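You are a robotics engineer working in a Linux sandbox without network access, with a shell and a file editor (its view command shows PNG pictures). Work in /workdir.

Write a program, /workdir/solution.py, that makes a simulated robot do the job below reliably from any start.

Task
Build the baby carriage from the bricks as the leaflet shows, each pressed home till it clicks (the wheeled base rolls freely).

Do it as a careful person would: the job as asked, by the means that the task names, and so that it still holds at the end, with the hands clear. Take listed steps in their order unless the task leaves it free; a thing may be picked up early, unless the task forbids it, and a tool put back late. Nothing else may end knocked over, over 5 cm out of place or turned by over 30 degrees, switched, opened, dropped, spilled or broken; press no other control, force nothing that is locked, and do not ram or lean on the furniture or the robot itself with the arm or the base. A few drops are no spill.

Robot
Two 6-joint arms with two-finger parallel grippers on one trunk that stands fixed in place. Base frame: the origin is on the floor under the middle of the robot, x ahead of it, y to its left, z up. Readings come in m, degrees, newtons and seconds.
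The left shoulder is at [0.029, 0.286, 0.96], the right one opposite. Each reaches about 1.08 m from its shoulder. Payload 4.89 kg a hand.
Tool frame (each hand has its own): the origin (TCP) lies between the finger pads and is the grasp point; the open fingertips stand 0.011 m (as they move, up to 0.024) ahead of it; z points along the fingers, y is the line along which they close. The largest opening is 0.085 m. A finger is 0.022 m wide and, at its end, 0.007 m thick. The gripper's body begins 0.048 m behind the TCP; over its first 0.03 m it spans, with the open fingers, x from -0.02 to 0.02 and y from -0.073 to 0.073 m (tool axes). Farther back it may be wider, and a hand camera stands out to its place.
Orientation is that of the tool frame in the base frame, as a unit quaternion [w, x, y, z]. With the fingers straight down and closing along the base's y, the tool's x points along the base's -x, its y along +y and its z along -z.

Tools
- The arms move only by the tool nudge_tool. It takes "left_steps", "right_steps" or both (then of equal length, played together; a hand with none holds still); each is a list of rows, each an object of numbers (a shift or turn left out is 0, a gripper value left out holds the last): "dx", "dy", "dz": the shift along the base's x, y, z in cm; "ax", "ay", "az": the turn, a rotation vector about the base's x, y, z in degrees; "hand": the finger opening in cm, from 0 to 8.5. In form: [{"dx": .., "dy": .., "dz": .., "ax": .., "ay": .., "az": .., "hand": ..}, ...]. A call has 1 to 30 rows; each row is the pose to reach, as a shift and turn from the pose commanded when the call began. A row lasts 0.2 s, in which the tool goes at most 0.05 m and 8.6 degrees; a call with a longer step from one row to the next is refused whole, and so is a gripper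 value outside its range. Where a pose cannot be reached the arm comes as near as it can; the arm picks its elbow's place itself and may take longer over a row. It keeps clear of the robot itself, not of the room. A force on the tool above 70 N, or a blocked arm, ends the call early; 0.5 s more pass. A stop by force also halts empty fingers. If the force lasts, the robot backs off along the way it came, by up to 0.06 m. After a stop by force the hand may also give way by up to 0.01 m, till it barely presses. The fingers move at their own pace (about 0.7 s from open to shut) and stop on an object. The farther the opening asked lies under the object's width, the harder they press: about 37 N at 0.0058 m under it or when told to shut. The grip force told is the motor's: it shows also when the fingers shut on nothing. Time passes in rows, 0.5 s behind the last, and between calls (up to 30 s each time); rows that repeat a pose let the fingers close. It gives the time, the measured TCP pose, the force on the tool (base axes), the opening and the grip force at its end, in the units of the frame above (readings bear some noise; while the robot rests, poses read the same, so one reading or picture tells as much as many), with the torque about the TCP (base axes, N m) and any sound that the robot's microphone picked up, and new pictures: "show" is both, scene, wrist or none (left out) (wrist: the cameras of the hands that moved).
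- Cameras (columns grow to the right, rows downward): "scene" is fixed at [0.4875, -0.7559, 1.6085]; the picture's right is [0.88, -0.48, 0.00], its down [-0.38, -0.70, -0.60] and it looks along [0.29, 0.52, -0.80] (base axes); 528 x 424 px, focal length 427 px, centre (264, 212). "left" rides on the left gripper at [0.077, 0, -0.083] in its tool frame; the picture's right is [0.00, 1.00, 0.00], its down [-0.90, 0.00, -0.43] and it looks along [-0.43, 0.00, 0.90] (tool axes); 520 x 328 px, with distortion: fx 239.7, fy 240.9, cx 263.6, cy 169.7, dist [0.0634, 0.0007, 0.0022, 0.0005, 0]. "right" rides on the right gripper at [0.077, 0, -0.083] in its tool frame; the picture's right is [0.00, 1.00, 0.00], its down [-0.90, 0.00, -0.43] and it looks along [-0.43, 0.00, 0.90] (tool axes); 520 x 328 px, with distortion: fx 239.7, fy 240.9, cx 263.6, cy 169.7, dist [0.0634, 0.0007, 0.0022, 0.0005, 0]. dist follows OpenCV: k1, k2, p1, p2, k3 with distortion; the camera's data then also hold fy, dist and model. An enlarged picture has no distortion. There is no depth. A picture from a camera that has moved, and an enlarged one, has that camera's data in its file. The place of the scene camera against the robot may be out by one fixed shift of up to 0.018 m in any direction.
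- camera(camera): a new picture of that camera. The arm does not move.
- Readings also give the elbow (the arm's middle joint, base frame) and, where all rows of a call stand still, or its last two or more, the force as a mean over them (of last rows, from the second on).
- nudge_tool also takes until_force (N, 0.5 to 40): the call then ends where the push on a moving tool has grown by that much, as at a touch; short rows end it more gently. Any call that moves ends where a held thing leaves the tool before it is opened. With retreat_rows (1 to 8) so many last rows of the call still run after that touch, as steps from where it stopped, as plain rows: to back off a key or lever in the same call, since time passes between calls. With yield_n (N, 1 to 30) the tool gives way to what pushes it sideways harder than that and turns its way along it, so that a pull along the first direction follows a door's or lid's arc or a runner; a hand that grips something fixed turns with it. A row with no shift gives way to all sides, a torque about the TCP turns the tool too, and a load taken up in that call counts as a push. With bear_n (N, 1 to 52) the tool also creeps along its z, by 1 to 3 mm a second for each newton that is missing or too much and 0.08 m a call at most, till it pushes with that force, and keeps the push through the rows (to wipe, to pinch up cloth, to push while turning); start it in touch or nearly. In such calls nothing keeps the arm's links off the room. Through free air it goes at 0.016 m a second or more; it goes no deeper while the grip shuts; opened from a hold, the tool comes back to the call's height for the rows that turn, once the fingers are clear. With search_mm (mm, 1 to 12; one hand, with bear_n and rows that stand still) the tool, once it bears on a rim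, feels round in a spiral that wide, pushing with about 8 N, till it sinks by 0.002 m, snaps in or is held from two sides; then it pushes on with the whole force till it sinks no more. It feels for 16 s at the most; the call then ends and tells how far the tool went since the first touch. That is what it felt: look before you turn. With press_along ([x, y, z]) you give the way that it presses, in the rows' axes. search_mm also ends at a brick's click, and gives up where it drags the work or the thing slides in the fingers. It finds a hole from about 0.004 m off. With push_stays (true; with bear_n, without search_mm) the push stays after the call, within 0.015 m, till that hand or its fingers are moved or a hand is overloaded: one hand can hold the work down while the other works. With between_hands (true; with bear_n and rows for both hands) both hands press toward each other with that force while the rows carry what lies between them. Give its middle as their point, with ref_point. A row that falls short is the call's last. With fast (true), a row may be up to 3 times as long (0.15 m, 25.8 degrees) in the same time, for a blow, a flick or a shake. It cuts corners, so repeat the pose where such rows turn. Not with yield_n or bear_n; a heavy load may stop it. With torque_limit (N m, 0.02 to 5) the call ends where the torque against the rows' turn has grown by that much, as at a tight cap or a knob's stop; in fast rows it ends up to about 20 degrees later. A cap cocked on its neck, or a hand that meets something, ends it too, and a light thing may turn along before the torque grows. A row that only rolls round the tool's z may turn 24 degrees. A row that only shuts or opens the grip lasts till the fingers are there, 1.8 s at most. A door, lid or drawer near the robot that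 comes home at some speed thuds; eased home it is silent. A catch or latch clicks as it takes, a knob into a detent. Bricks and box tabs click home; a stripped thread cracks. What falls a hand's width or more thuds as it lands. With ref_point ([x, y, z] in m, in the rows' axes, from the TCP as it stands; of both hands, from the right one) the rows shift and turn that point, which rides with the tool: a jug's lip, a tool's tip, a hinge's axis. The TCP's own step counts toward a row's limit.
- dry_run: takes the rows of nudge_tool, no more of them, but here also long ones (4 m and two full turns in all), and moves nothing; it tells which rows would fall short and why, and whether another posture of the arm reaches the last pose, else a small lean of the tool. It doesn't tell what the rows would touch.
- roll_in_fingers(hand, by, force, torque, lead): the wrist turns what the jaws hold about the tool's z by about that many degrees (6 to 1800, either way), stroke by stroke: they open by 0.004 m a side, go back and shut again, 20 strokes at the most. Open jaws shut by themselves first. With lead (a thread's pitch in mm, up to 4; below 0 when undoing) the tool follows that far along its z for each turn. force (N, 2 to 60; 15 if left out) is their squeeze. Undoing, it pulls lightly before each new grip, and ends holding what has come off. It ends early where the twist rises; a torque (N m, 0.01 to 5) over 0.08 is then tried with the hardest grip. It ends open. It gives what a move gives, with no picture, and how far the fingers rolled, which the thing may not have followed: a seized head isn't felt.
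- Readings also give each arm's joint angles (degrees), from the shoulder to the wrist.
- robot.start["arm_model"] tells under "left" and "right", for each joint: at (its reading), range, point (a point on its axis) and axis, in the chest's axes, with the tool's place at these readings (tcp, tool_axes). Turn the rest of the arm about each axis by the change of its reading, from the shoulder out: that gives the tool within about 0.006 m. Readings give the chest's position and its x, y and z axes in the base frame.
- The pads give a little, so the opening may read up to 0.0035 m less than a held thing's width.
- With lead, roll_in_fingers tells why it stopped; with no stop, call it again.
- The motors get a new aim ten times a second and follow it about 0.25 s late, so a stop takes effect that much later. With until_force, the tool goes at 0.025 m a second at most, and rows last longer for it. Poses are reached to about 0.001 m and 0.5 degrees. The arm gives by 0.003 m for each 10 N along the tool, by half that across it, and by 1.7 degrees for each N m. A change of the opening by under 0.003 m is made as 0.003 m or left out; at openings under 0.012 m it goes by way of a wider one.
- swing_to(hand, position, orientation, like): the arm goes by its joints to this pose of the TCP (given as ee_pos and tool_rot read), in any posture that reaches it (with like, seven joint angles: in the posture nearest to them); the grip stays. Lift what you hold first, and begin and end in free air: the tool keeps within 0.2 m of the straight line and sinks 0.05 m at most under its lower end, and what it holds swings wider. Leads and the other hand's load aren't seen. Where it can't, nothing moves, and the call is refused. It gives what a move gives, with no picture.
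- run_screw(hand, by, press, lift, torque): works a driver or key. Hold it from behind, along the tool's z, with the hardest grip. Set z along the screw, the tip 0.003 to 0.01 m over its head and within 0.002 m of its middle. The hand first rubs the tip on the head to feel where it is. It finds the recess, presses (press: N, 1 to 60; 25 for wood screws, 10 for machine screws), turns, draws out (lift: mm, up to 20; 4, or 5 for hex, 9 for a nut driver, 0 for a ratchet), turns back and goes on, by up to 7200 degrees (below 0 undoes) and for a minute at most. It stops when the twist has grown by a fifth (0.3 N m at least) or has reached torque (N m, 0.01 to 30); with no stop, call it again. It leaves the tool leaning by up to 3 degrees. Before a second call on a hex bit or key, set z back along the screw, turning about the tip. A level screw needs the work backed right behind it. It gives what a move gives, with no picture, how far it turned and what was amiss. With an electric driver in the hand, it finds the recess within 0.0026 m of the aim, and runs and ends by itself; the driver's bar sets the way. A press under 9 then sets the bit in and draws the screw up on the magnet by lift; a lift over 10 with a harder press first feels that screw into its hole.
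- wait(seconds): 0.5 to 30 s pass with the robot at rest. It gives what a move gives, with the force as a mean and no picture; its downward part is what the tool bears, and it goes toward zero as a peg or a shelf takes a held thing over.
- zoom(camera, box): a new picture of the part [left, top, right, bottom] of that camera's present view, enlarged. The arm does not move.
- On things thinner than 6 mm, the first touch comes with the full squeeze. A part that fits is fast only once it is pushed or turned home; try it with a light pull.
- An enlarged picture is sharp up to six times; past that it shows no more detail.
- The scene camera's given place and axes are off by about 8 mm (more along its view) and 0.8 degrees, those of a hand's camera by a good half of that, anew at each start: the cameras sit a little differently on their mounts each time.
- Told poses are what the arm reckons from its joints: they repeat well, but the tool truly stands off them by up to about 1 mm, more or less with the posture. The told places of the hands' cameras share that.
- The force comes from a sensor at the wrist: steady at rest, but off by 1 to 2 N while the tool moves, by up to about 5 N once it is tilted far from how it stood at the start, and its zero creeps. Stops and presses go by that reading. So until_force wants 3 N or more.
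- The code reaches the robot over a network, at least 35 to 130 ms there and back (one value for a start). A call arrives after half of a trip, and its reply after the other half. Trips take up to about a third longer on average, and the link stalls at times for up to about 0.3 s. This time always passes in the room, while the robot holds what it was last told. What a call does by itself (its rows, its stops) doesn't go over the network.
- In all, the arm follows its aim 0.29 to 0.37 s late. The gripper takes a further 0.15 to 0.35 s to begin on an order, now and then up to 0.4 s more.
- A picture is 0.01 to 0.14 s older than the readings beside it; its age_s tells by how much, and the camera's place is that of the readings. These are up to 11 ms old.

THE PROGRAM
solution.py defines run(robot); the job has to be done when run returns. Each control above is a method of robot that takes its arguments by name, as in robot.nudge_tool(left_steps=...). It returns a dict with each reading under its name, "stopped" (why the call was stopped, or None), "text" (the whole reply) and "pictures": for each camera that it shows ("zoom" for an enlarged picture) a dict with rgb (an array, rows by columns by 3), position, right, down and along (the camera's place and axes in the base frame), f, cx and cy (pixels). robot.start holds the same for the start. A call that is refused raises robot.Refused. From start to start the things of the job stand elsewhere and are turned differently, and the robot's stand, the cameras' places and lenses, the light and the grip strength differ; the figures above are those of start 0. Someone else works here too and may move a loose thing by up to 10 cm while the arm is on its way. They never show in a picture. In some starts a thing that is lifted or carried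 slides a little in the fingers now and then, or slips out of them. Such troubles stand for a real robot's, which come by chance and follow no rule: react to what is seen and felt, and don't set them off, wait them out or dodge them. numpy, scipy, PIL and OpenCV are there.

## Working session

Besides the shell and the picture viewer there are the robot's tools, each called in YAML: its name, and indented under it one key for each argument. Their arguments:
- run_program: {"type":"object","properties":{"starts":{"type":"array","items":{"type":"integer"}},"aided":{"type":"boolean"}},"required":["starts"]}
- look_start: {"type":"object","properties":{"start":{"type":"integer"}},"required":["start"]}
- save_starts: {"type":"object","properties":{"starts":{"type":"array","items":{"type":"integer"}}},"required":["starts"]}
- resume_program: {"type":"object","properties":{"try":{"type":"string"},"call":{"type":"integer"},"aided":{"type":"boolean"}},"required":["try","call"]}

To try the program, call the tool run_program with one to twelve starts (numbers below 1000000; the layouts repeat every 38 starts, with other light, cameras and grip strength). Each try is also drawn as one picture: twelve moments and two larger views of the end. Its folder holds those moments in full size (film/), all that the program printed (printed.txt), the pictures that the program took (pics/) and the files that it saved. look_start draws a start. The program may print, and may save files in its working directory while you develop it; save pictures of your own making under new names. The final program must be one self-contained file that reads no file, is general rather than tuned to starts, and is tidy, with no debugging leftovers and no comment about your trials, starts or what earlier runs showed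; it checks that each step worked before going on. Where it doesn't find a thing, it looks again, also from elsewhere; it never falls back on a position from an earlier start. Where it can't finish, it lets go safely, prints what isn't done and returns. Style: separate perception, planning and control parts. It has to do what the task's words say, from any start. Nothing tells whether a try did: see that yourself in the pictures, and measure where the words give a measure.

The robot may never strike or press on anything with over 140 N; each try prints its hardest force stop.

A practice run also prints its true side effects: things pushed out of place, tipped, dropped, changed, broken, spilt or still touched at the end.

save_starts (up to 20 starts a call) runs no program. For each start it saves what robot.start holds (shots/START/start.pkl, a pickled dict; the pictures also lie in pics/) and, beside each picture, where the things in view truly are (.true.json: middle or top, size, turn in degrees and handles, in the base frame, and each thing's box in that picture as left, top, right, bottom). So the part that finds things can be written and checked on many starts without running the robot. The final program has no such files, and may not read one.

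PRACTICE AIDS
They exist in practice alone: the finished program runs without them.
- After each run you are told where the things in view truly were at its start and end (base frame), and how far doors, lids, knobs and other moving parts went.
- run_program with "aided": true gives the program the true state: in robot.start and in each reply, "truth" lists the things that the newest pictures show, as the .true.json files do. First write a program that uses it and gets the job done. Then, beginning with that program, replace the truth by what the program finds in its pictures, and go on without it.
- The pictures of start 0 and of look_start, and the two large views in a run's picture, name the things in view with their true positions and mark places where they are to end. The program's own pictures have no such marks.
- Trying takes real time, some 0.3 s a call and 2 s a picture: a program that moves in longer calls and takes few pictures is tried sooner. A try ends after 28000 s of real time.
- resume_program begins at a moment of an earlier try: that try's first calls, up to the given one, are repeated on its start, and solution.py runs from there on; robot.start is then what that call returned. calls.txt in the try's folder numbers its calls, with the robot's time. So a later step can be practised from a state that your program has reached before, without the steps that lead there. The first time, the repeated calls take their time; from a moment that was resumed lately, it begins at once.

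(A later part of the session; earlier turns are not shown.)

```bash
cd /workdir; cat src/a_head.py src/b_model.py
```

```text
"""Builds the brick baby carriage of the leaflet with a two-armed robot.

The file has five parts: geometry, the model (parts, leaflet, hand), perception,
planning and control.  Lengths are in metres, angles in degrees, and a pose is a
4 x 4 matrix.  A part's own frame has its origin in the middle of its underside,
x along its length and z up through its studs.
"""
import functools
import itertools
from dataclasses import dataclass

import cv2
import numpy as np
from scipy.optimize import least_squares
from scipy.spatial import ConvexHull
from scipy.spatial.transform import Rotation

# =============================================================================
# Geometry
# =============================================================================

MM = 0.001


def make_pose(position=(0, 0, 0), turn=(0, 0, 0)):
    """The pose with this position and this rotation vector."""
    pose = np.eye(4)
    pose[:3, :3] = cv2.Rodrigues(np.radians(np.asarray(turn, float)))[0]
    pose[:3, 3] = position
    return pose


def level_pose(x, y, z, yaw=0.0):
    return make_pose((x, y, z), (0, 0, yaw))


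def shifted(pose, shift):
    moved = pose.copy()
    moved[:3, 3] += shift
    return moved


def inverse(pose):
    result = np.eye(4)
    result[:3, :3] = pose[:3, :3].T
    result[:3, 3] = -pose[:3, :3].T @ pose[:3, 3]
    return result


def transform(pose, points):
    return np.asarray(points) @ pose[:3, :3].T + pose[:3, 3]


def turn_of(pose):
    return Rotation.from_matrix(pose[:3, :3]).as_rotvec(degrees=True)


def yaw_of(pose):
    return np.degrees(np.arctan2(pose[1, 0], pose[0, 0]))


def lean_of(pose):
    """The angle between the pose's z and the vertical."""
    return np.degrees(np.arccos(np.clip(pose[2, 2], -1, 1)))


def wrap(angle, period=360.0):
    return (angle + period / 2) % period - period / 2


def heading(yaw):
    return np.array([np.cos(np.radians(yaw)), np.sin(np.radians(yaw)), 0.0])


def flat_distance(a, b):
    return float(np.hypot(*(a[:2, 3] - b[:2, 3])))


def span(limit, step):
    """Evenly spaced values from -limit to limit, zero among them."""
    count = int(round(limit / step))
    return np.arange(-count, count + 1) * step


@dataclass(frozen=True)
class Box:
    pose: np.ndarray
    half: np.ndarray

    @staticmethod
    def between(low, high):
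        low, high = np.minimum(low, high), np.maximum(low, high)
        return Box(make_pose((low + high) / 2), (high - low) / 2)

    def moved(self, pose):
        return Box(pose @ self.pose, self.half)

    def grown(self, margin):
        return Box(self.pose, self.half + margin)

    def corners(self):
        return transform(self.pose, np.array(list(itertools.product((-1, 1), repeat=3))) * self.half)

    def planes(self):
        """Rows (normal, offset) with normal . point <= offset inside the box."""
        normals = np.vstack([self.pose[:3, :3].T, -self.pose[:3, :3].T])
        return np.c_[normals, normals @ self.pose[:3, 3] + np.tile(self.half, 2)]


def box_gaps(first, second):
    """For each pair of boxes from the two lists, the widest gap along a separating axis."""
    axes_a = np.array([box.pose[:3, :3].T for box in first])[:, None]
    axes_b = np.array([box.pose[:3, :3].T for box in second])[None]
    axes_a, axes_b = np.broadcast_arrays(axes_a, axes_b)
    crosses = np.cross(axes_a[:, :, :, None], axes_b[:, :, None]).reshape(len(first), len(second), 9, 3)
    crosses /= np.maximum(np.linalg.norm(crosses, axis=-1, keepdims=True), 1e-6)
    axes = np.concatenate([axes_a, axes_b, crosses], axis=2)
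    apart = np.array([box.pose[:3, 3] for box in first])[:, None] - [box.pose[:3, 3] for box in second]
    half_a = np.array([box.half for box in first])[:, None, None]
    half_b = np.array([box.half for box in second])[None, :, None]
    gaps = (np.abs(axes @ apart[..., None])[..., 0]
            - (np.abs(axes @ axes_a.swapaxes(-1, -2)) * half_a).sum(-1)
            - (np.abs(axes @ axes_b.swapaxes(-1, -2)) * half_b).sum(-1))
    return np.where(np.linalg.norm(axes, axis=-1) > 0.5, gaps, -np.inf).max(-1)


def clearance(first, second):
    return float(box_gaps(first, second).min()) if first and second else np.inf


def moved_planes(pose, planes):
    normals = planes[:, :3] @ pose[:3, :3].T
    return np.c_[normals, planes[:, 3] + normals @ pose[:3, 3]]


def hidden(points, eye, solids):
    """Which points have one of the convex solids between them and the eye."""
    covered = np.zeros(len(points), bool)
    for planes in solids:
        at_point = points @ planes[:, :3].T - planes[:, 3] + 0.2 * MM
        at_eye = planes[:, :3] @ eye - planes[:, 3] + 0.2 * MM
        crossing = at_point / (at_point - at_eye + 1e-12)
        enter = np.where(at_point > 0, np.where(at_eye > 0, 2.0, crossing), 0.0).max(1)
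        leave = np.where((at_point <= 0) & (at_eye > 0), crossing, 1.0).min(1)
        covered |= enter < leave
    return covered


# =============================================================================
# The model: parts, leaflet and hand
# =============================================================================

PITCH = 16 * MM
PLAY = 0.5 * MM
BRICK_HEIGHT = 19.2 * MM
PLATE_HEIGHT = 6.4 * MM
SLOPE_LIP = 7.2 * MM
STUD_HEIGHT = 4.2 * MM
STUD_RADIUS = 4.62 * MM
HOLE_RADIUS = 2.9 * MM
DECK_HEIGHT = 32 * MM
DECK_THICKNESS = 9.6 * MM
WHEEL_RADIUS = 14.5 * MM
WHEEL_BASE = 131 * MM
WHEEL_SPAN = (34 * MM, 45 * MM)
EDGE_SPACING = 1.5 * MM
WORK_AREA = (0.5, 1.15, 0.85)


@dataclass(frozen=True)
class Wireframe:
    """Points on the edges of a thing, the edges' directions there, and the solids that hide some."""
    points: np.ndarray
    tangents: np.ndarray
    on_stud: np.ndarray
    solids: tuple = ()

    def moved(self, pose):
        return Wireframe(transform(pose, self.points), self.tangents @ pose[:3, :3].T, self.on_stud,
                         tuple(moved_planes(pose, planes) for planes in self.solids))

    def only(self, chosen):
        return Wireframe(self.points[chosen], self.tangents[chosen], self.on_stud[chosen], self.solids)

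    @staticmethod
    def joined(frames):
        return Wireframe(np.vstack([frame.points for frame in frames]),
                         np.vstack([frame.tangents for frame in frames]),
                         np.hstack([frame.on_stud for frame in frames]),
                         tuple(planes for frame in frames for planes in frame.solids))

    @staticmethod
    def line(start, end, spacing=EDGE_SPACING):
        start, end = np.asarray(start, float), np.asarray(end, float)
        length = np.linalg.norm(end - start)
        count = max(2, int(length / spacing))
        share = (np.arange(count)[:, None] + 1) / (count + 1)
        return Wireframe(start + share * (end - start), np.tile((end - start) / length, (count, 1)),
                         np.zeros(count, bool))

    @staticmethod
    def circle(centre, radius, on_stud=False):
        """A level circle."""
        count = 4 * int(np.ceil(np.pi * radius / 2 / EDGE_SPACING))
        angle = 2 * np.pi * np.arange(count) / count
        outward = np.c_[np.cos(angle), np.sin(angle), np.zeros(count)]
        return Wireframe(centre + radius * outward, np.cross((0, 0, 1), outward), np.full(count, on_stud))

    @staticmethod
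    def cylinder(foot, radius, height, sides):
        """The top rim and the solid of an upright cylinder."""
        angle = 2 * np.pi * np.arange(sides) / sides
        normals = np.c_[np.cos(angle), np.sin(angle), np.zeros(sides)]
        inner = radius * np.cos(np.pi / sides)
        planes = np.vstack([np.c_[normals, normals @ foot + inner],
                            (0, 0, 1, foot[2] + height), (0, 0, -1, -foot[2])])
        rim = Wireframe.circle(foot + (0, 0, height), radius)
        return Wireframe(rim.points, rim.tangents, rim.on_stud, (planes,))

    @staticmethod
    def prism(profile, half_width):
        """A solid with this anticlockwise (x, z) profile, drawn out along y."""
        lines, planes = [], [(0, 1, 0, half_width), (0, -1, 0, half_width)]
        for (x0, z0), (x1, z1) in zip(profile, profile[1:] + profile[:1]):
            lines.append(Wireframe.line((x0, -half_width, z0), (x0, half_width, z0)))
            lines += [Wireframe.line((x0, y, z0), (x1, y, z1)) for y in (-half_width, half_width)]
            normal = np.array([z1 - z0, 0, x0 - x1]) / np.hypot(x1 - x0, z1 - z0)
            planes.append((*normal, normal @ (x0, 0, z0)))
        edges = Wireframe.joined(lines)
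        return Wireframe(edges.points, edges.tangents, edges.on_stud, (np.array(planes),))

    @staticmethod
    def stud(foot):
        outside = Wireframe.cylinder(foot, STUD_RADIUS, STUD_HEIGHT, 8)
        both = Wireframe.joined([outside, Wireframe.circle(foot + (0, 0, STUD_HEIGHT), HOLE_RADIUS)])
        return Wireframe(both.points, both.tangents, ~both.on_stud, both.solids)


class Kind:
    """A sort of part.  A slope has its studs at the -x end and falls toward +x."""

    def __init__(self, name, colour, columns, height=BRICK_HEIGHT, form="block"):
        self.name, self.colour, self.height, self.form = name, colour, height, form
        rows = 4 if form == "base" else 2
        self.length, self.width = columns * PITCH - PLAY, rows * PITCH - PLAY
        self.symmetry = 360 if form == "slope" else 90 if columns == rows else 180
        self.tip_height = 16 * MM if form == "base" else 1.2 * MM if height < BRICK_HEIGHT else 6.5 * MM
        self.studs = np.array([((column + 0.5 - columns / 2) * PITCH, (row + 0.5 - rows / 2) * PITCH, height)
                               for column in range(1 if form == "slope" else columns) for row in range(rows)])
        self.body = self._body()
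        self.wireframe = Wireframe.joined([self.body] + [Wireframe.stud(foot) for foot in self.studs])
        self.boxes = self._boxes()
        self.corners = self.wireframe.points[ConvexHull(self.wireframe.points).vertices]

    def _body(self):
        end = self.length / 2
        if self.form == "round":
            return Wireframe.joined([Wireframe.cylinder(np.zeros(3), end, self.height, 24),
                                     Wireframe.circle(np.zeros(3), end)])
        low = self.height - DECK_THICKNESS if self.form == "base" else 0.0
        front = [(end, SLOPE_LIP), (PITCH - end, self.height)] if self.form == "slope" else [(end, self.height)]
        return Wireframe.prism([(-end, low), (end, low), *front, (-end, self.height)], self.width / 2)

    def _boxes(self):
        end, side = self.length / 2, self.width / 2
        boxes = [Box.between(np.array([-end, -side, 0]), np.array([end, side, self.height + STUD_HEIGHT]))]
        if self.form == "base":
            for x, y in itertools.product((-1, 1), repeat=2):
                boxes.append(Box.between(np.array([x * WHEEL_BASE / 2 - WHEEL_RADIUS, y * WHEEL_SPAN[0], 0]),
                                         np.array([x * WHEEL_BASE / 2 + WHEEL_RADIUS, y * WHEEL_SPAN[1],
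                                                   2 * WHEEL_RADIUS])))
        return boxes

    @property
    def middle(self):
        return np.array([0, 0, self.height / 2])


BASE = Kind("wheeled base", "grey", 10, DECK_HEIGHT, "base")
WHEELS = np.array([(x * WHEEL_BASE / 2, y * WHEEL_SPAN[1], 0) for x in (-1, 1) for y in (-1, 1)])
ORANGE = Kind("orange round brick", "orange", 2, form="round")
RED = Kind("red 2x2 brick", "red", 2)
WHITE = Kind("white 2x6 plate", "white", 6, PLATE_HEIGHT)
BLUE = Kind("blue 2x4 brick", "blue", 4)
SKY = Kind("light blue 2x2 brick", "sky", 2)
YELLOW = Kind("yellow 2x4 brick", "yellow", 4)
PINK = Kind("pink 2x2 plate", "pink", 2, PLATE_HEIGHT)
GREEN_4 = Kind("green 2x4 brick", "green", 4)
GREEN_3 = Kind("green 2x3 brick", "green", 3)
SLOPE_2 = Kind("green 2x2 slope", "green", 2, form="slope")
SLOPE_3 = Kind("green 2x3 slope", "green", 3, form="slope")
BLACK = Kind("black 2x4 brick", "black", 4)


@dataclass(frozen=True)
class Slot:
    """Where the leaflet puts a part: its middle lies `column` studs from the handle's end of the base."""
    step: int
    kind: Kind
    column: float
    bricks_below: int
    plates_below: int
    yaw: float = 0.0

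    @property
    def inward(self):
        """How far toward the carriage's middle the part is pressed, so that the push falls on its support."""
        return 4 * MM if abs(self.column - 5) > 2.2 else 0.0

    def abuts(self, other):
        level = (self.bricks_below, self.plates_below) == (other.bricks_below, other.plates_below)
        return level and abs(self.column - other.column) * PITCH < (self.kind.length + other.kind.length) / 2 + 2 * MM

    @property
    def pose(self):
        height = DECK_HEIGHT + self.bricks_below * BRICK_HEIGHT + self.plates_below * PLATE_HEIGHT
        return level_pose((self.column - 5) * PITCH, 0, height, self.yaw)


LEAFLET_STEPS = (
    Slot(2, ORANGE, 1, 0, 0), Slot(2, RED, 4, 0, 0), Slot(2, RED, 8, 0, 0),
    Slot(3, WHITE, 6, 1, 0),
    Slot(4, BLUE, 4, 1, 1), Slot(4, BLUE, 8, 1, 1),
    Slot(5, YELLOW, 6, 2, 1), Slot(5, SKY, 3, 2, 1), Slot(5, SKY, 9, 2, 1),
    Slot(6, PINK, 5, 3, 1), Slot(6, RED, 3, 3, 1), Slot(6, GREEN_4, 8, 3, 1),
    Slot(7, GREEN_3, 6.5, 4, 1), Slot(7, SLOPE_2, 9, 4, 1), Slot(7, RED, 2, 4, 1),
    Slot(8, SLOPE_3, 7.5, 5, 1), Slot(8, BLACK, 2, 5, 1, yaw=90),
)


@functools.cache
def carriage_wireframe(slots):
    """The base with the parts of these slots on it, without the studs that they cover."""
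    members = [(BASE, np.eye(4))] + [(slot.kind, slot.pose) for slot in slots]
    bodies = [kind.body.moved(pose) for kind, pose in members]
    feet = np.vstack([transform(pose, kind.studs) for kind, pose in members])
    solids = [planes for body in bodies for planes in body.solids]
    bare = [foot for foot in feet
            if not any((planes[:, :3] @ (foot + (0, 0, 2 * MM)) < planes[:, 3]).all() for planes in solids)]
    return Wireframe.joined(bodies + [Wireframe.stud(foot) for foot in bare])


def carriage_boxes(base, slots):
    return [box.moved(base) for box in BASE.boxes] + [slot.kind.boxes[0].moved(base @ slot.pose) for slot in slots]


# The leaflet is a card on a wedge.  Its frame is at the middle of its foot, with x pointing behind it.
CARD_WIDTH, CARD_HEIGHT, CARD_MARGIN = 0.42, 0.297, 8.4 * MM
CARD = make_pose((0, 0, 2 * MM), (0, 30, 0))
LEAFLET_BOX = Box.between(np.array([0, -CARD_WIDTH / 2, -0.01]),
                          np.array([0.14, CARD_WIDTH / 2, CARD_HEIGHT])).moved(CARD)
LEAFLET_CORNERS = np.array([(x, y, z) for y in (-CARD_WIDTH / 2, CARD_WIDTH / 2)
                            for x, z in ((0, 0), (0.15, 0), (0.15, 0.26))])


def leaflet_wireframe():
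    """The foot and the lower sides of the card and of the frame printed on it."""
    lines = []
    for margin in (0, CARD_MARGIN):
        side = CARD_WIDTH / 2 - margin
        corners = [(0, -side, CARD_HEIGHT / 2), (0, -side, margin), (0, side, margin), (0, side, CARD_HEIGHT / 2)]
        lines += [Wireframe.line(start, end, 8 * MM) for start, end in zip(corners, corners[1:])]
    return Wireframe.joined(lines).moved(CARD)


FULL_OPENING = 85 * MM
CAMERA_PLACE = np.array([0.077, 0.0, -0.083])
CAMERA = make_pose(CAMERA_PLACE, (0, -25.4, 0)) @ make_pose(turn=(0, 0, 90))
CLEAR_SIGHT = np.array([-0.28, 0.0, 0.96])


def fingertip(opening):
    """How far the fingertips stand ahead of the grasp point."""
    return float(np.interp(opening / MM, (20, 32, 45, 55, 70, 85), (24.2, 23.8, 22.1, 19.9, 16.4, 11.1))) * MM


@functools.lru_cache(64)
def hand_boxes(opening):
    """The hand in the tool frame: the two pads first, then fingers, knuckles, body, camera and wrist."""
    inner, tip = opening / 2 / MM, fingertip(opening) / MM
    pairs = [((-11, inner, tip - 38), (11, inner + 7.5, tip)),
             ((-9, inner + 7, tip - 40), (9, inner + 13.5, tip - 5)),
             ((-15, inner - 2, tip - 58), (15, inner + 35, tip - 37)),
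             ((-20, 0, -95), (20, min(76, inner + 49), tip - 58))]
    spans = [((low[0], side * low[1], low[2]), (high[0], side * high[1], high[2]))
             for low, high in pairs for side in (1, -1)]
    spans += [((-56, -42, -150), (40, 42, -82)), ((40, -18, -120), (100, 18, -82)),
              ((-60, -60, -300), (60, 60, -150))]
    return [Box.between(np.array(low) * MM, np.array(high) * MM) for low, high in spans]
```

```bash
cd /workdir; cat src/c_fit.py src/d_find.py
```

```text
# =============================================================================
# Perception: fitting wireframes to pictures
# =============================================================================

LEVEL = np.array([1.0, 1.0, 0.0, 0.0, 0.0, 1e3])
UPRIGHT = np.array([1.0, 1.0, 1.0, 0.0, 0.0, 1e3])
FREE = np.array([1.0, 1.0, 1.0, 2.0, 2.0, 1e3])
GRIPPED = np.array([1.0, 1.0, 1.0, 0.5, 1e3, 2.0])


class View:
    """An enlarged picture from a hand camera.  `mount` corrects the camera's told pose."""

    def __init__(self, picture, tool, opening, mount):
        self.rgb = np.ascontiguousarray(picture["rgb"])
        self.focal = float(picture["f"])
        self.centre = np.array([picture["cx"], picture["cy"]], float) - 0.5
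        self.size = np.array(self.rgb.shape[1::-1])
        self.told = np.eye(4)
        axes = np.c_[picture["right"], picture["down"], picture["along"]]
        self.told[:3, :3] = Rotation.from_matrix(axes).as_matrix()
        self.told[:3, 3] = picture["position"]
        self.tool, self.opening, self.mount = tool, opening, mount
        self.smooth = cv2.GaussianBlur(self.rgb.astype(np.float32), (0, 0), 0.8)
        self.fields = {}

    @property
    def camera(self):
        return self.told @ self.mount

    @property
    def eye(self):
        return self.camera[:3, 3]

    def project(self, points):
        local = transform(inverse(self.camera), points)
        return self.centre + self.focal * local[..., :2] / np.maximum(local[..., 2:], 1e-3)

    def on_level(self, pixels, height):
        """Where the lines of sight through these pixels meet a level plane."""
        flat = (np.asarray(pixels, float) - self.centre) / self.focal
        rays = np.concatenate([flat, np.ones_like(flat[..., :1])], -1) @ self.camera[:3, :3].T
        return self.eye + rays * (height - self.eye[2]) / np.minimum(rays[..., 2:], -1e-3)

    def inside(self, pixels, border=0):
        return ((pixels >= border) & (pixels <= self.size - 1 - border)).all(-1)

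    def scale_at(self, point):
        """Pixels per metre at that point."""
        return self.focal / max(transform(inverse(self.camera), point)[2], 0.02)

    def hand_solids(self):
        return tuple(box.grown(1 * MM).moved(self.tool).planes() for box in hand_boxes(self.opening)[:8])

    def normals(self, frame):
        """The picture's unit normals of the edges of a wireframe in the base frame."""
        step = self.project(frame.points + 0.1 * MM * frame.tangents) - self.project(frame.points)
        return step[:, ::-1] * (1, -1) / np.maximum(np.linalg.norm(step, axis=1, keepdims=True), 1e-9)

    def directions(self, blur):
        blur = round(max(blur, 0.5) * 2) / 2
        if blur not in self.fields:
            self.fields[blur] = direction_field(self.smooth, blur)
        return self.fields[blur]


def direction_field(rgb, blur):
    """Per pixel, the direction across the edges about it as (cos, sin) of its double angle.

    The length is near 1 at a clean edge and near 0 on bare or muddled ground.
    """
    dx, dy = cv2.Scharr(rgb, -1, 1, 0, scale=1 / 32), cv2.Scharr(rgb, -1, 0, 1, scale=1 / 32)
    xx, yy, xy = (cv2.GaussianBlur(term.sum(2), (0, 0), blur) for term in (dx * dx, dy * dy, dx * dy))
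    energy = xx + yy
    floor = 3 * np.median(np.r_[energy[energy > 0], 0]) + 1.0
    return np.dstack([xx - yy, 2 * xy]) / (energy + floor)[..., None]


def visible_part(view, frame, pose, screens=()):
    """The wireframe's points that the view shows at this pose, with other solids in the way."""
    world = transform(pose, frame.points)
    seen = view.inside(view.project(world), 3)
    eye = transform(inverse(pose), view.eye)
    seen[seen] = ~hidden(frame.points[seen], eye, frame.solids)
    seen[seen] = ~hidden(world[seen], view.eye, tuple(screens) + view.hand_solids())
    return frame.only(seen)


def edge_support(view, frame, poses, blur):
    """For each pose and point of a wireframe, from -1 to 1, whether the picture has such an edge there."""
    poses = np.asarray(poses).reshape(-1, 4, 4)
    field = view.directions(blur)
    local = inverse(view.camera) @ poses
    rotation = local[:, :3, :3].swapaxes(1, 2).astype(np.float32)
    points = frame.points.astype(np.float32) @ rotation + local[:, None, :3, 3].astype(np.float32)
    tangents = frame.tangents.astype(np.float32) @ rotation
    flat = points[..., :2] / np.maximum(points[..., 2:], 1e-3)
    along = tangents[..., :2] - flat * tangents[..., 2:]
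    pixels = np.rint(view.centre + view.focal * flat).astype(np.int32)
    found = field[np.clip(pixels[..., 1], 0, view.size[1] - 1), np.clip(pixels[..., 0], 0, view.size[0] - 1)]
    x, y = along[..., 0], along[..., 1]
    support = ((y * y - x * x) * found[..., 0] - 2 * x * y * found[..., 1]) / (x * x + y * y + 1e-9)
    return support * view.inside(pixels)


def best_pose(view, frame, poses, slack, most_points=400):
    """Of many poses, the one whose edges the picture shows best, each edge within about `slack`."""
    frame = frame.only(slice(None, None, 1 + len(frame.points) // most_points))
    blur = slack * view.scale_at(poses[0][:3, 3]) / 2
    scores = np.hstack([edge_support(view, frame, poses[first:first + 1000], blur).sum(1)
                        for first in range(0, len(poses), 1000)])
    return poses[int(np.argmax(scores))]


def poses_about(pose, shifts, turns, pivot=(0, 0, 0)):
    """The pose, turned about its point `pivot` by each of the turns and moved by each of the shifts."""
    about = transform(pose, pivot)
    turned = np.array([make_pose(about, turn) @ shifted(pose, -about) for turn in turns])
    poses = np.repeat(turned[None], len(shifts), 0)
    poses[:, :, :3, 3] += np.asarray(shifts)[:, None]
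    return poses.reshape(-1, 4, 4)


def edge_offsets(view, frame, reach):
    """From each point of a wireframe in the base frame, the way to the edge near it: normals, pixels, weights."""
    pixels, normals = view.project(frame.points), view.normals(frame)
    steps = span(reach + 1.5, 0.5)
    samples = pixels[:, None] + steps[:, None] * normals[:, None]
    profile = 0
    for side in (-1.0, 0.0, 1.0):
        at = (samples + side * normals[:, None, ::-1] * (1, -1)).astype(np.float32)
        profile += cv2.remap(view.smooth, at, None, cv2.INTER_CUBIC, borderMode=cv2.BORDER_REPLICATE) / 3
    slope = np.linalg.norm(profile[:, 2:] - profile[:, :-2], axis=2)
    before, peak, after = slope[:, :-2], slope[:, 1:-1], slope[:, 2:]
    merit = np.where((peak >= before) & (peak > after), peak * np.exp(-0.5 * (steps[2:-2] / reach) ** 2), 0)
    rows, best = np.arange(len(pixels)), merit.argmax(1)
    before, peak, after = before[rows, best], peak[rows, best], after[rows, best]
    offsets = steps[2:-2][best] + 0.25 * (after - before) / np.maximum(2 * peak - before - after, 1e-6)
    weights = np.where(merit[rows, best] > 0, peak ** 2 / (peak ** 2 + 6.0 ** 2), 0)
    return normals, offsets, weights


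def motion_rows(view, points, normals, about):
    """How the points move along their normals, in pixels, per shift (m) and turn (rad) about a point."""
    camera = view.camera
    local = transform(inverse(camera), points)
    depth = local[:, 2:]
    pull = view.focal / depth * np.c_[normals, -(normals * local[:, :2] / depth).sum(1)] @ camera[:3, :3].T
    return np.c_[pull, np.cross(points - about, pull)]


def robust_weights(offsets, weights, reach):
    return weights / (1 + (offsets / max(reach / 3, 0.5)) ** 2)


def refine(view, frame, pose, freedom, reaches=(1.2, 0.8, 0.6, 0.5, 0.4, 0.4), axes=np.eye(3)):
    """Pulls a wireframe onto the picture's edges.

    `freedom` tells how far it may be off along and about the axes (m, degrees); `reaches` tell how
    far from each point its edge is sought, in mm, round after round.
    """
    if len(frame.points) < 12:
        return pose
    spread = np.r_[freedom[:3], np.radians(freedom[3:])]
    both = np.kron(np.eye(2), axes)
    stiffness = both @ np.diag(1 / np.maximum(spread, 1e-6) ** 2) @ both.T
    gone = np.zeros(6)
    for reach in reaches:
        placed = frame.moved(pose)
        about = placed.points.mean(0) if freedom[2] > 0 else pose[:3, 3]
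        reach = max(reach * MM * view.scale_at(about), 1.5)
        normals, offsets, weights = edge_offsets(view, placed, reach)
        rows = motion_rows(view, placed.points, normals, about)
        step = np.zeros(6)
        for _ in range(3):
            trust = robust_weights(offsets - rows @ step, weights, reach) * 0.2
            step = np.linalg.solve(rows.T @ (rows * trust[:, None]) + stiffness,
                                   rows.T @ (offsets * trust) - stiffness @ gone)
        gone += step
        pose = make_pose(about + step[:3], np.degrees(step[3:])) @ shifted(pose, -about)
    return pose


def agreement(view, frame, pose):
    """How well, from 0 to 1, the picture shows the visible part of a wireframe at this pose."""
    if len(frame.points) < 12:
        return 0.0
    return float(edge_support(view, frame, pose, 0.2 * MM * view.scale_at(pose[:3, 3])).mean())


def solve_mount(kind, sightings, table=None):
    """The camera's offset on its mount, from (view, fitted pose) pairs of one part that lies still.

    Returns the offset, the part's pose and the misfit of each pair.  `table` is the table's height, if felt.
    """
    marks = kind.studs[[0, 1, -2, -1]]
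    seen = [transform(inverse(view.camera) @ pose, marks) for view, pose in sightings]
    first = sightings[0][1]

    def misfits(values):
        mount, pose = make_pose(values[:3], values[3:6]), level_pose(*values[6:])
        return np.array([transform(view.told @ mount, points) - transform(pose, marks)
                         for (view, _), points in zip(sightings, seen)])

    def cost(values):
        return np.r_[misfits(values).ravel() / (0.5 * MM), values[:3] / (5 * MM), values[3:6] / 0.5,
                     0 if table is None else (values[8] - table) / (0.1 * MM)]

    values = least_squares(cost, np.r_[np.zeros(6), first[:3, 3], yaw_of(first)], x_scale="jac").x
    return make_pose(values[:3], values[3:6]), level_pose(*values[6:]), np.abs(misfits(values)).max((1, 2))


# =============================================================================
# Perception: finding parts and the leaflet
# =============================================================================

# The stretch of (redness, blueness) that each colour covers, with the table's colour at zero.
HUES = {
    "table": ((-0.008, 0.000), (0.015, -0.040)),
    "neutral": ((-0.020, 0.026), (-0.040, 0.070)),
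    "green": ((-0.060, -0.080), (-0.150, -0.220)),
    "yellow": ((0.070, -0.120), (0.150, -0.270)),
    "orange": ((0.180, -0.140), (0.350, -0.240)),
    "red": ((0.150, -0.060), (0.600, -0.200)),
    "pink": ((0.060, 0.045), (0.200, 0.005)),
    "sky": ((-0.090, 0.080), (-0.150, 0.180)),
    "blue": ((-0.070, 0.170), (-0.140, 0.330)),
}
CHART_STEP = 2 * MM
LEAST_AGREEMENT = 0.5


@dataclass(eq=False)
class Part:
    kind: Kind
    pose: np.ndarray
    evidence: float = 0.0

    @property
    def centre(self):
        return transform(self.pose, self.kind.middle)

    @property
    def corners(self):
        return transform(self.pose, self.kind.corners)

    @property
    def boxes(self):
        return [box.moved(self.pose) for box in self.kind.boxes]


def table_colour(rgb):
    """The bright, warm colour that fills most of the picture."""
    pixels = rgb[::3, ::3].reshape(-1, 3) + 1.0
    green, blue = pixels[:, 1] / pixels[:, 0], pixels[:, 2] / pixels[:, 0]
    warm = (green > 0.62) & (green < 1.1) & (blue > 0.58 * green) & (blue < 0.97 * green)
    if warm.sum() < 50:
        return np.median(pixels, 0)
    warm &= pixels[:, 1] >= np.percentile(pixels[warm, 1], 35)
    return np.median(pixels[warm & (np.abs(blue - np.percentile(blue[warm], 35, method="nearest")) < 0.06)], 0)


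def colour_masks(view):
    """For each colour of a part, the pixels that may have it."""
    relative = view.smooth / table_colour(view.smooth).astype(np.float32) + 0.08
    total = relative.sum(2)
    light = np.log(total / 3)
    redness = (relative[..., 0] - relative[..., 1]) / total
    blueness = relative[..., 2] / total - 1 / 3 - 0.05 * np.clip(light, -0.3, 0.5)
    distances = []
    for (x0, y0), (x1, y1) in HUES.values():
        x, y, dx, dy = redness - x0, 2 * (blueness - y0), x1 - x0, 2 * (y1 - y0)
        share = np.clip((x * dx + y * dy) / (dx * dx + dy * dy), 0, 1)
        distances.append((x - share * dx) ** 2 + (y - share * dy) ** 2)
    nearest = np.argmin(distances, 0)
    masks = {name: nearest == index for index, name in enumerate(HUES)}
    dark = masks["table"] & (light < -1.1)
    masks["sky"], masks["blue"] = (masks["sky"] | masks["blue"] & (light > -0.55),
                                   masks["blue"] | masks["sky"] & (light < -0.55))
    masks["white"] = masks["neutral"] & (light > -0.45)
    masks["grey"] = masks["neutral"] | dark
    masks["black"] = masks["neutral"] & (light < -0.5) | dark
    return masks


def outline_mask(view, corners):
    """The pixels within the outline of a convex thing."""
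    inside = np.zeros(view.size[::-1], np.uint8)
    pixels = np.clip(view.project(corners), -10000, 10000)
    return cv2.fillConvexPoly(inside, cv2.convexHull(pixels.astype(np.int32)), 1) > 0


def open_ground(view, screens=()):
    """The pixels that show neither the hand nor one of these convex things, each given by its corners."""
    hand = [box.moved(view.tool).corners() for box in hand_boxes(view.opening)[:8]]
    return ~np.any([outline_mask(view, corners) for corners in hand + list(screens)], 0)


def chart(view, values, low, high, level, step):
    """A per-pixel map redrawn on a level rectangle, rows along y; zero where the view shows nothing."""
    x, y = np.meshgrid(np.arange(low[0], high[0], step), np.arange(low[1], high[1], step))
    pixels = view.project(np.dstack([x, y, np.full_like(x, level)])).astype(np.float32)
    return cv2.remap(values.astype(np.float32), np.clip(pixels, -9, 9999), None, cv2.INTER_LINEAR)


def outline_stencil(view, corners, centre, radius):
    """Weights that reward the outline of these corners, as seen on a chart at `centre`, and bare ground round it."""
    flat = (view.on_level(view.project(corners), centre[2]) - centre)[:, :2] / CHART_STEP + radius
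    inside = np.zeros((2 * radius + 1,) * 2, np.uint8)
    cv2.fillConvexPoly(inside, cv2.convexHull((flat * 16).astype(np.int32)), 1, shift=4)
    rim = cv2.dilate(inside, np.ones((5, 5), np.uint8)) - inside
    return ((inside - 0.5 * rim) / max(inside.sum(), 1)).astype(np.float32)


def outline_matches(view, mask, free, kind, rest, table):
    """Rough poses at which patches of the mask have the outline of a part that rests in this way."""
    corners = transform(rest, kind.corners)
    level = table + (corners[:, 2].min() + corners[:, 2].max()) / 2
    radius = int((np.linalg.norm(corners[:, :2], axis=1).max() + 25 * MM) / CHART_STEP)
    area = np.ptp(corners[:, 0]) * np.ptp(corners[:, 1])
    patches = cv2.morphologyEx((mask & free).astype(np.uint8), cv2.MORPH_OPEN, np.ones((3, 3), np.uint8))
    values = np.where(mask, 1.0, -1.0) * free
    for outline in cv2.findContours(patches, cv2.RETR_EXTERNAL, cv2.CHAIN_APPROX_SIMPLE)[0]:
        ground = view.on_level(outline[:, 0], level)
        low, high = ground.min(0), ground.max(0)
        share = cv2.contourArea(ground[:, :2].astype(np.float32)) / area
        if share < 0.3 or (high - low).max() > 0.45 or low[0] > WORK_AREA[1] or high[0] < WORK_AREA[0]:
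            continue
        centre = (low + high) / 2
        drawn = chart(view, values, low - radius * CHART_STEP, high + (radius + 1) * CHART_STEP, level, CHART_STEP)
        yaws = np.arange(0, 180, 6)
        scores = np.array([cv2.matchTemplate(drawn, outline_stencil(
            view, transform(level_pose(*centre[:2], table, yaw), corners), centre, radius), cv2.TM_CCORR)
            for yaw in yaws])
        for pose in peak_poses(scores, yaws, low, table, kind, min(4, 1 + int(share / 1.5)), 0.25):
            yield pose @ rest


def peak_poses(scores, yaws, low, table, kind, most, least_score):
    """The level poses at the highest peaks of a stack of charts, one chart for each yaw."""
    near = int(0.8 * kind.width / CHART_STEP)
    for _ in range(most):
        turn, row, column = np.unravel_index(scores.argmax(), scores.shape)
        if scores[turn, row, column] < least_score:
            return
        yield level_pose(low[0] + column * CHART_STEP, low[1] + row * CHART_STEP, table, yaws[turn])
        scores[:, max(row - near, 0):row + near + 1, max(column - near, 0):column + near + 1] = -1


def stud_chart(view, free, low, high, level):
    """A level chart that is near 1 where the top of a stud shows, below 0 on other ground and 0 out of sight."""
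    step = CHART_STEP / 2
    field = direction_field(chart(view, view.smooth, low, high, level, step), 0.5)
    x, y = np.meshgrid(span(6 * MM, step), span(6 * MM, step))
    ring = np.abs(np.hypot(x, y) - (STUD_RADIUS + HOLE_RADIUS) / 2) < 1.5 * MM
    angle = 2 * np.arctan2(y, x)
    rounds = sum(cv2.filter2D(field[..., axis], -1, wave(angle) * ring / ring.sum())
                 for axis, wave in enumerate((np.cos, np.sin)))
    spread = cv2.dilate(rounds, np.ones((5, 5), np.uint8))
    return (np.clip((spread - 0.25) / 0.3, -0.5, 1) * chart(view, free, low, high, level, step))[::2, ::2]


def stud_matches(view, free, kind, table):
    """Rough poses at which the view shows the studs of an upright part, whatever its colour."""
    level = table + kind.height + STUD_HEIGHT
    ground = view.on_level(np.array(list(itertools.product((0, 1), repeat=2))) * view.size, level)
    low = np.maximum(ground.min(0)[:2], (WORK_AREA[0], -WORK_AREA[2]))
    high = np.minimum(ground.max(0)[:2], WORK_AREA[1:])
    if (high - low).min() < kind.width:
        return
    drawn = stud_chart(view, free, low, high, level).astype(np.float32)
    own = {tuple(stud) for stud in np.rint(kind.studs[:, :2] / MM)}
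    round_about = {(x + dx * PITCH / MM, y + dy * PITCH / MM) for x, y in own
                   for dx, dy in ((1, 0), (-1, 0), (0, 1), (0, -1))} - own
    places = np.array([(x, y, 0) for x, y in [*own, *round_about]]) * MM
    weights = np.r_[np.ones(len(own)), np.full(len(round_about), -0.3)] / len(own)
    radius = int(np.linalg.norm(places, axis=1).max() / CHART_STEP) + 1
    yaws, scores = np.arange(0, 180, 3), []
    for yaw in yaws:
        cells = np.rint(transform(level_pose(0, 0, 0, yaw), places) / CHART_STEP).astype(int) + radius
        stencil = np.zeros((2 * radius + 1,) * 2, np.float32)
        stencil[cells[:, 1], cells[:, 0]] = weights
        scores.append(cv2.filter2D(drawn, -1, stencil, borderType=cv2.BORDER_CONSTANT))
    for pose in peak_poses(np.array(scores), yaws, low, table, kind, 1 if kind is BASE else 4, 0.4):
        yield from (pose @ level_pose(columns * PITCH, 0, 0) for columns in (0, -1, 1))


def upper_edges(frame, pose):
    """The edges of a wireframe at this pose that show from above, however it is turned."""
    heights = transform(pose, frame.points)[:, 2]
    overhead = transform(inverse(pose), pose[:3, 3] + (0, 0, 1.0))
    level = np.abs(frame.tangents @ pose[2, :3]) < 0.9
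    return frame.only((heights > heights.min() + 1 * MM) & level & ~hidden(frame.points, overhead, frame.solids))


def level_shifts(limit, step):
    return [(x, y, 0) for x in span(limit, step) for y in span(limit, step)]


def yaw_turns(yaws):
    return [(0, 0, yaw) for yaw in yaws]


def lock_part(view, kind, rough, height_known):
    """The part near a rough pose, with the evidence for it, or None."""
    if kind.length > 1.7 * kind.width:
        yaws = span(9, 1.5)
    else:
        yaws = np.arange(0, kind.symmetry if lean_of(rough) < 1 else 360, 5)
    poses = poses_about(rough, level_shifts(6 * MM, 1.5 * MM), yaw_turns(yaws), kind.middle)
    pose = best_pose(view, upper_edges(kind.wireframe, rough), poses, 1.5 * MM, 200)
    frame = visible_part(view, kind.wireframe, pose)
    if len(frame.points) < 30:
        return None
    sight = (pose[:3, 3] - view.eye) / (pose[2, 3] - view.eye[2])
    shifts = [depth * sight + shift for depth in span(0 if height_known else 12 * MM, 4 * MM)
              for shift in level_shifts(1.5 * MM, 0.75 * MM)]
    pose = best_pose(view, frame, poses_about(pose, shifts, yaw_turns((-1, 0, 1)), kind.middle), 1 * MM, 300)
    pose = refine(view, frame, pose, LEVEL if height_known else UPRIGHT)
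    score = agreement(view, frame, pose)
    if score < LEAST_AGREEMENT or view.inside(view.project(transform(pose, kind.wireframe.points))).mean() < 0.6:
        return None
    return Part(kind, pose, (score - 0.4) * len(frame.points))


def colour_share(view, mask, part):
    """The share of the part's outline that the mask fills."""
    inside = outline_mask(view, part.corners)
    return (mask & inside).sum() / max(inside.sum(), 1)


def sight_parts(view, kinds, table, screens=(), height_known=True):
    """Every reading of the view as a part of one of these kinds; readings may overlap."""
    masks, free = colour_masks(view), open_ground(view, screens)
    parts = []
    for kind in kinds:
        mask, roughs = masks[kind.colour], []
        if kind.colour in ("grey", "white", "black"):
            roughs += stud_matches(view, free, kind, table)
        if kind is not BASE:
            roughs += outline_matches(view, mask, free, kind, np.eye(4), table)
        for rough in roughs:
            part = colour_share(view, mask, Part(kind, rough)) > 0.3 and lock_part(view, kind, rough, height_known)
            if part:
                part.evidence *= 0.5 + colour_share(view, mask, part) / 2
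                parts.append(part)
    return parts


def overlap(first, second):
    return clearance(first.boxes[:1], second.boxes[:1]) < -6 * MM


def best_readings(parts):
    """Of readings that overlap, those with the most evidence."""
    chosen = []
    for part in sorted(parts, key=lambda part: -part.evidence):
        if not any(overlap(part, other) for other in chosen):
            chosen.append(part)
    return chosen


def find_leaflet(views, table):
    """The pose of the leaflet's foot, from its outline and its printed frame, or None."""
    def best(poses, frame, slack):
        scores = sum(np.hstack([edge_support(view, frame, poses[first:first + 5000], slack * view.scale_at(poses[0, :3, 3]))
                                .sum(1) for first in range(0, len(poses), 5000)]) for view in views)
        return poses[scores.argmax()], scores.max() / len(frame.points)

    outline = leaflet_wireframe()
    foot = outline.only(np.abs(outline.tangents[:, 1]) > 0.9).only(slice(None, None, 3))
    shifts = [(x, y, 0) for x in span(0.16, 4 * MM) for y in span(0.36, 0.09)]
    pose, _ = best(poses_about(level_pose(1.02, 0, table), shifts, yaw_turns(span(36, 1.5))), foot, 2 * MM)
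    shifts = [x * pose[:3, 0] + y * pose[:3, 1] for x in span(21 * MM, 3 * MM) for y in span(0.18, 3 * MM)]
    pose, _ = best(poses_about(pose, shifts, yaw_turns(span(2, 1))), outline, 2 * MM)
    pose, score = best(poses_about(pose, level_shifts(12 * MM, 1.5 * MM), yaw_turns(span(1, 0.5))), outline, 1 * MM)
    return pose if score > 0.25 else None


def find_held(view, kind, expected):
    """The pose of the part between the fingers, which may have slid from where it is expected, or None."""
    axes = view.tool[:3, :3]
    frame = visible_part(view, kind.wireframe, expected)
    shifts = [axes @ (x, 0, z) for x in span(10 * MM, 1 * MM) for z in span(8 * MM, 1 * MM)]
    pivot = transform(inverse(expected) @ view.tool, (0, 0, 12 * MM))
    pose = best_pose(view, frame, poses_about(expected, shifts, np.outer(span(18, 3), axes[:, 1]), pivot), 1 * MM, 250)
    for _ in range(2):
        frame = visible_part(view, kind.wireframe, pose)
        pose = refine(view, frame, pose, GRIPPED, axes=axes)
    return pose if agreement(view, frame, pose) > LEAST_AGREEMENT else None


def find_carriage(view, built, expected, screens=(), slack=6 * MM):
    """The pose of the base with these slots filled, near where it is expected, or None."""
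    whole = carriage_wireframe(tuple(built))
    frame = visible_part(view, whole, expected, screens)
    if len(frame.points) < 100:
        return None
    poses = poses_about(expected, level_shifts(slack, 1 * MM), yaw_turns(span(4, 1)))
    pose = refine(view, frame, best_pose(view, frame, poses, 1 * MM), LEVEL)
    frame = visible_part(view, whole, pose, screens)
    pose = refine(view, frame, pose, FREE)
    return pose if agreement(view, frame, pose) > LEAST_AGREEMENT else None


def nearest_turn(kind, pose, like):
    """Of the poses in which the part looks the same as in this one, the one turned most like another."""
    turns = [pose @ level_pose(0, 0, 0, turn) for turn in range(0, 360, kind.symmetry)]
    return max(turns, key=lambda turned: np.trace(turned[:3, :3].T @ like[:3, :3]))


def same_part(part, readings, distance):
    """The nearest reading of the part's kind within this distance, turned like the part, or None."""
    found = min((other for other in readings if other.kind is part.kind), default=None,
                key=lambda other: flat_distance(other.pose, part.pose))
    if found is None or flat_distance(found.pose, part.pose) > distance:
        return None
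    found.pose = nearest_turn(part.kind, found.pose, part.pose)
    return found


def sight_loose(view, scene):
    """The readings of a view as parts that are still wanted and lie clear of the carriage."""
    kinds = dict.fromkeys(slot.kind for slot in scene.still_to_build())
    return [part for part in sight_parts(view, kinds, scene.table, scene.screens())
            if clearance(part.boxes, scene.carriage() + scene.leaflet_boxes()) > -5 * MM]


def update_loose(view, scene):
    """Brings the scene's loose parts up to date as far as the view shows them."""
    free = open_ground(view, scene.screens())

    def in_sight(part):
        pixels = view.project(part.corners)
        return view.inside(pixels).mean() > 0.85 and colour_share(view, free, part) > 0.7

    unseen = [part for part in scene.loose if not in_sight(part)]
    seen = [part for part in best_readings(sight_loose(view, scene))
            if in_sight(part) or not any(overlap(part, other) for other in unseen)]
    scene.loose = seen + [part for part in unseen if not any(overlap(part, other) for other in seen)]
```

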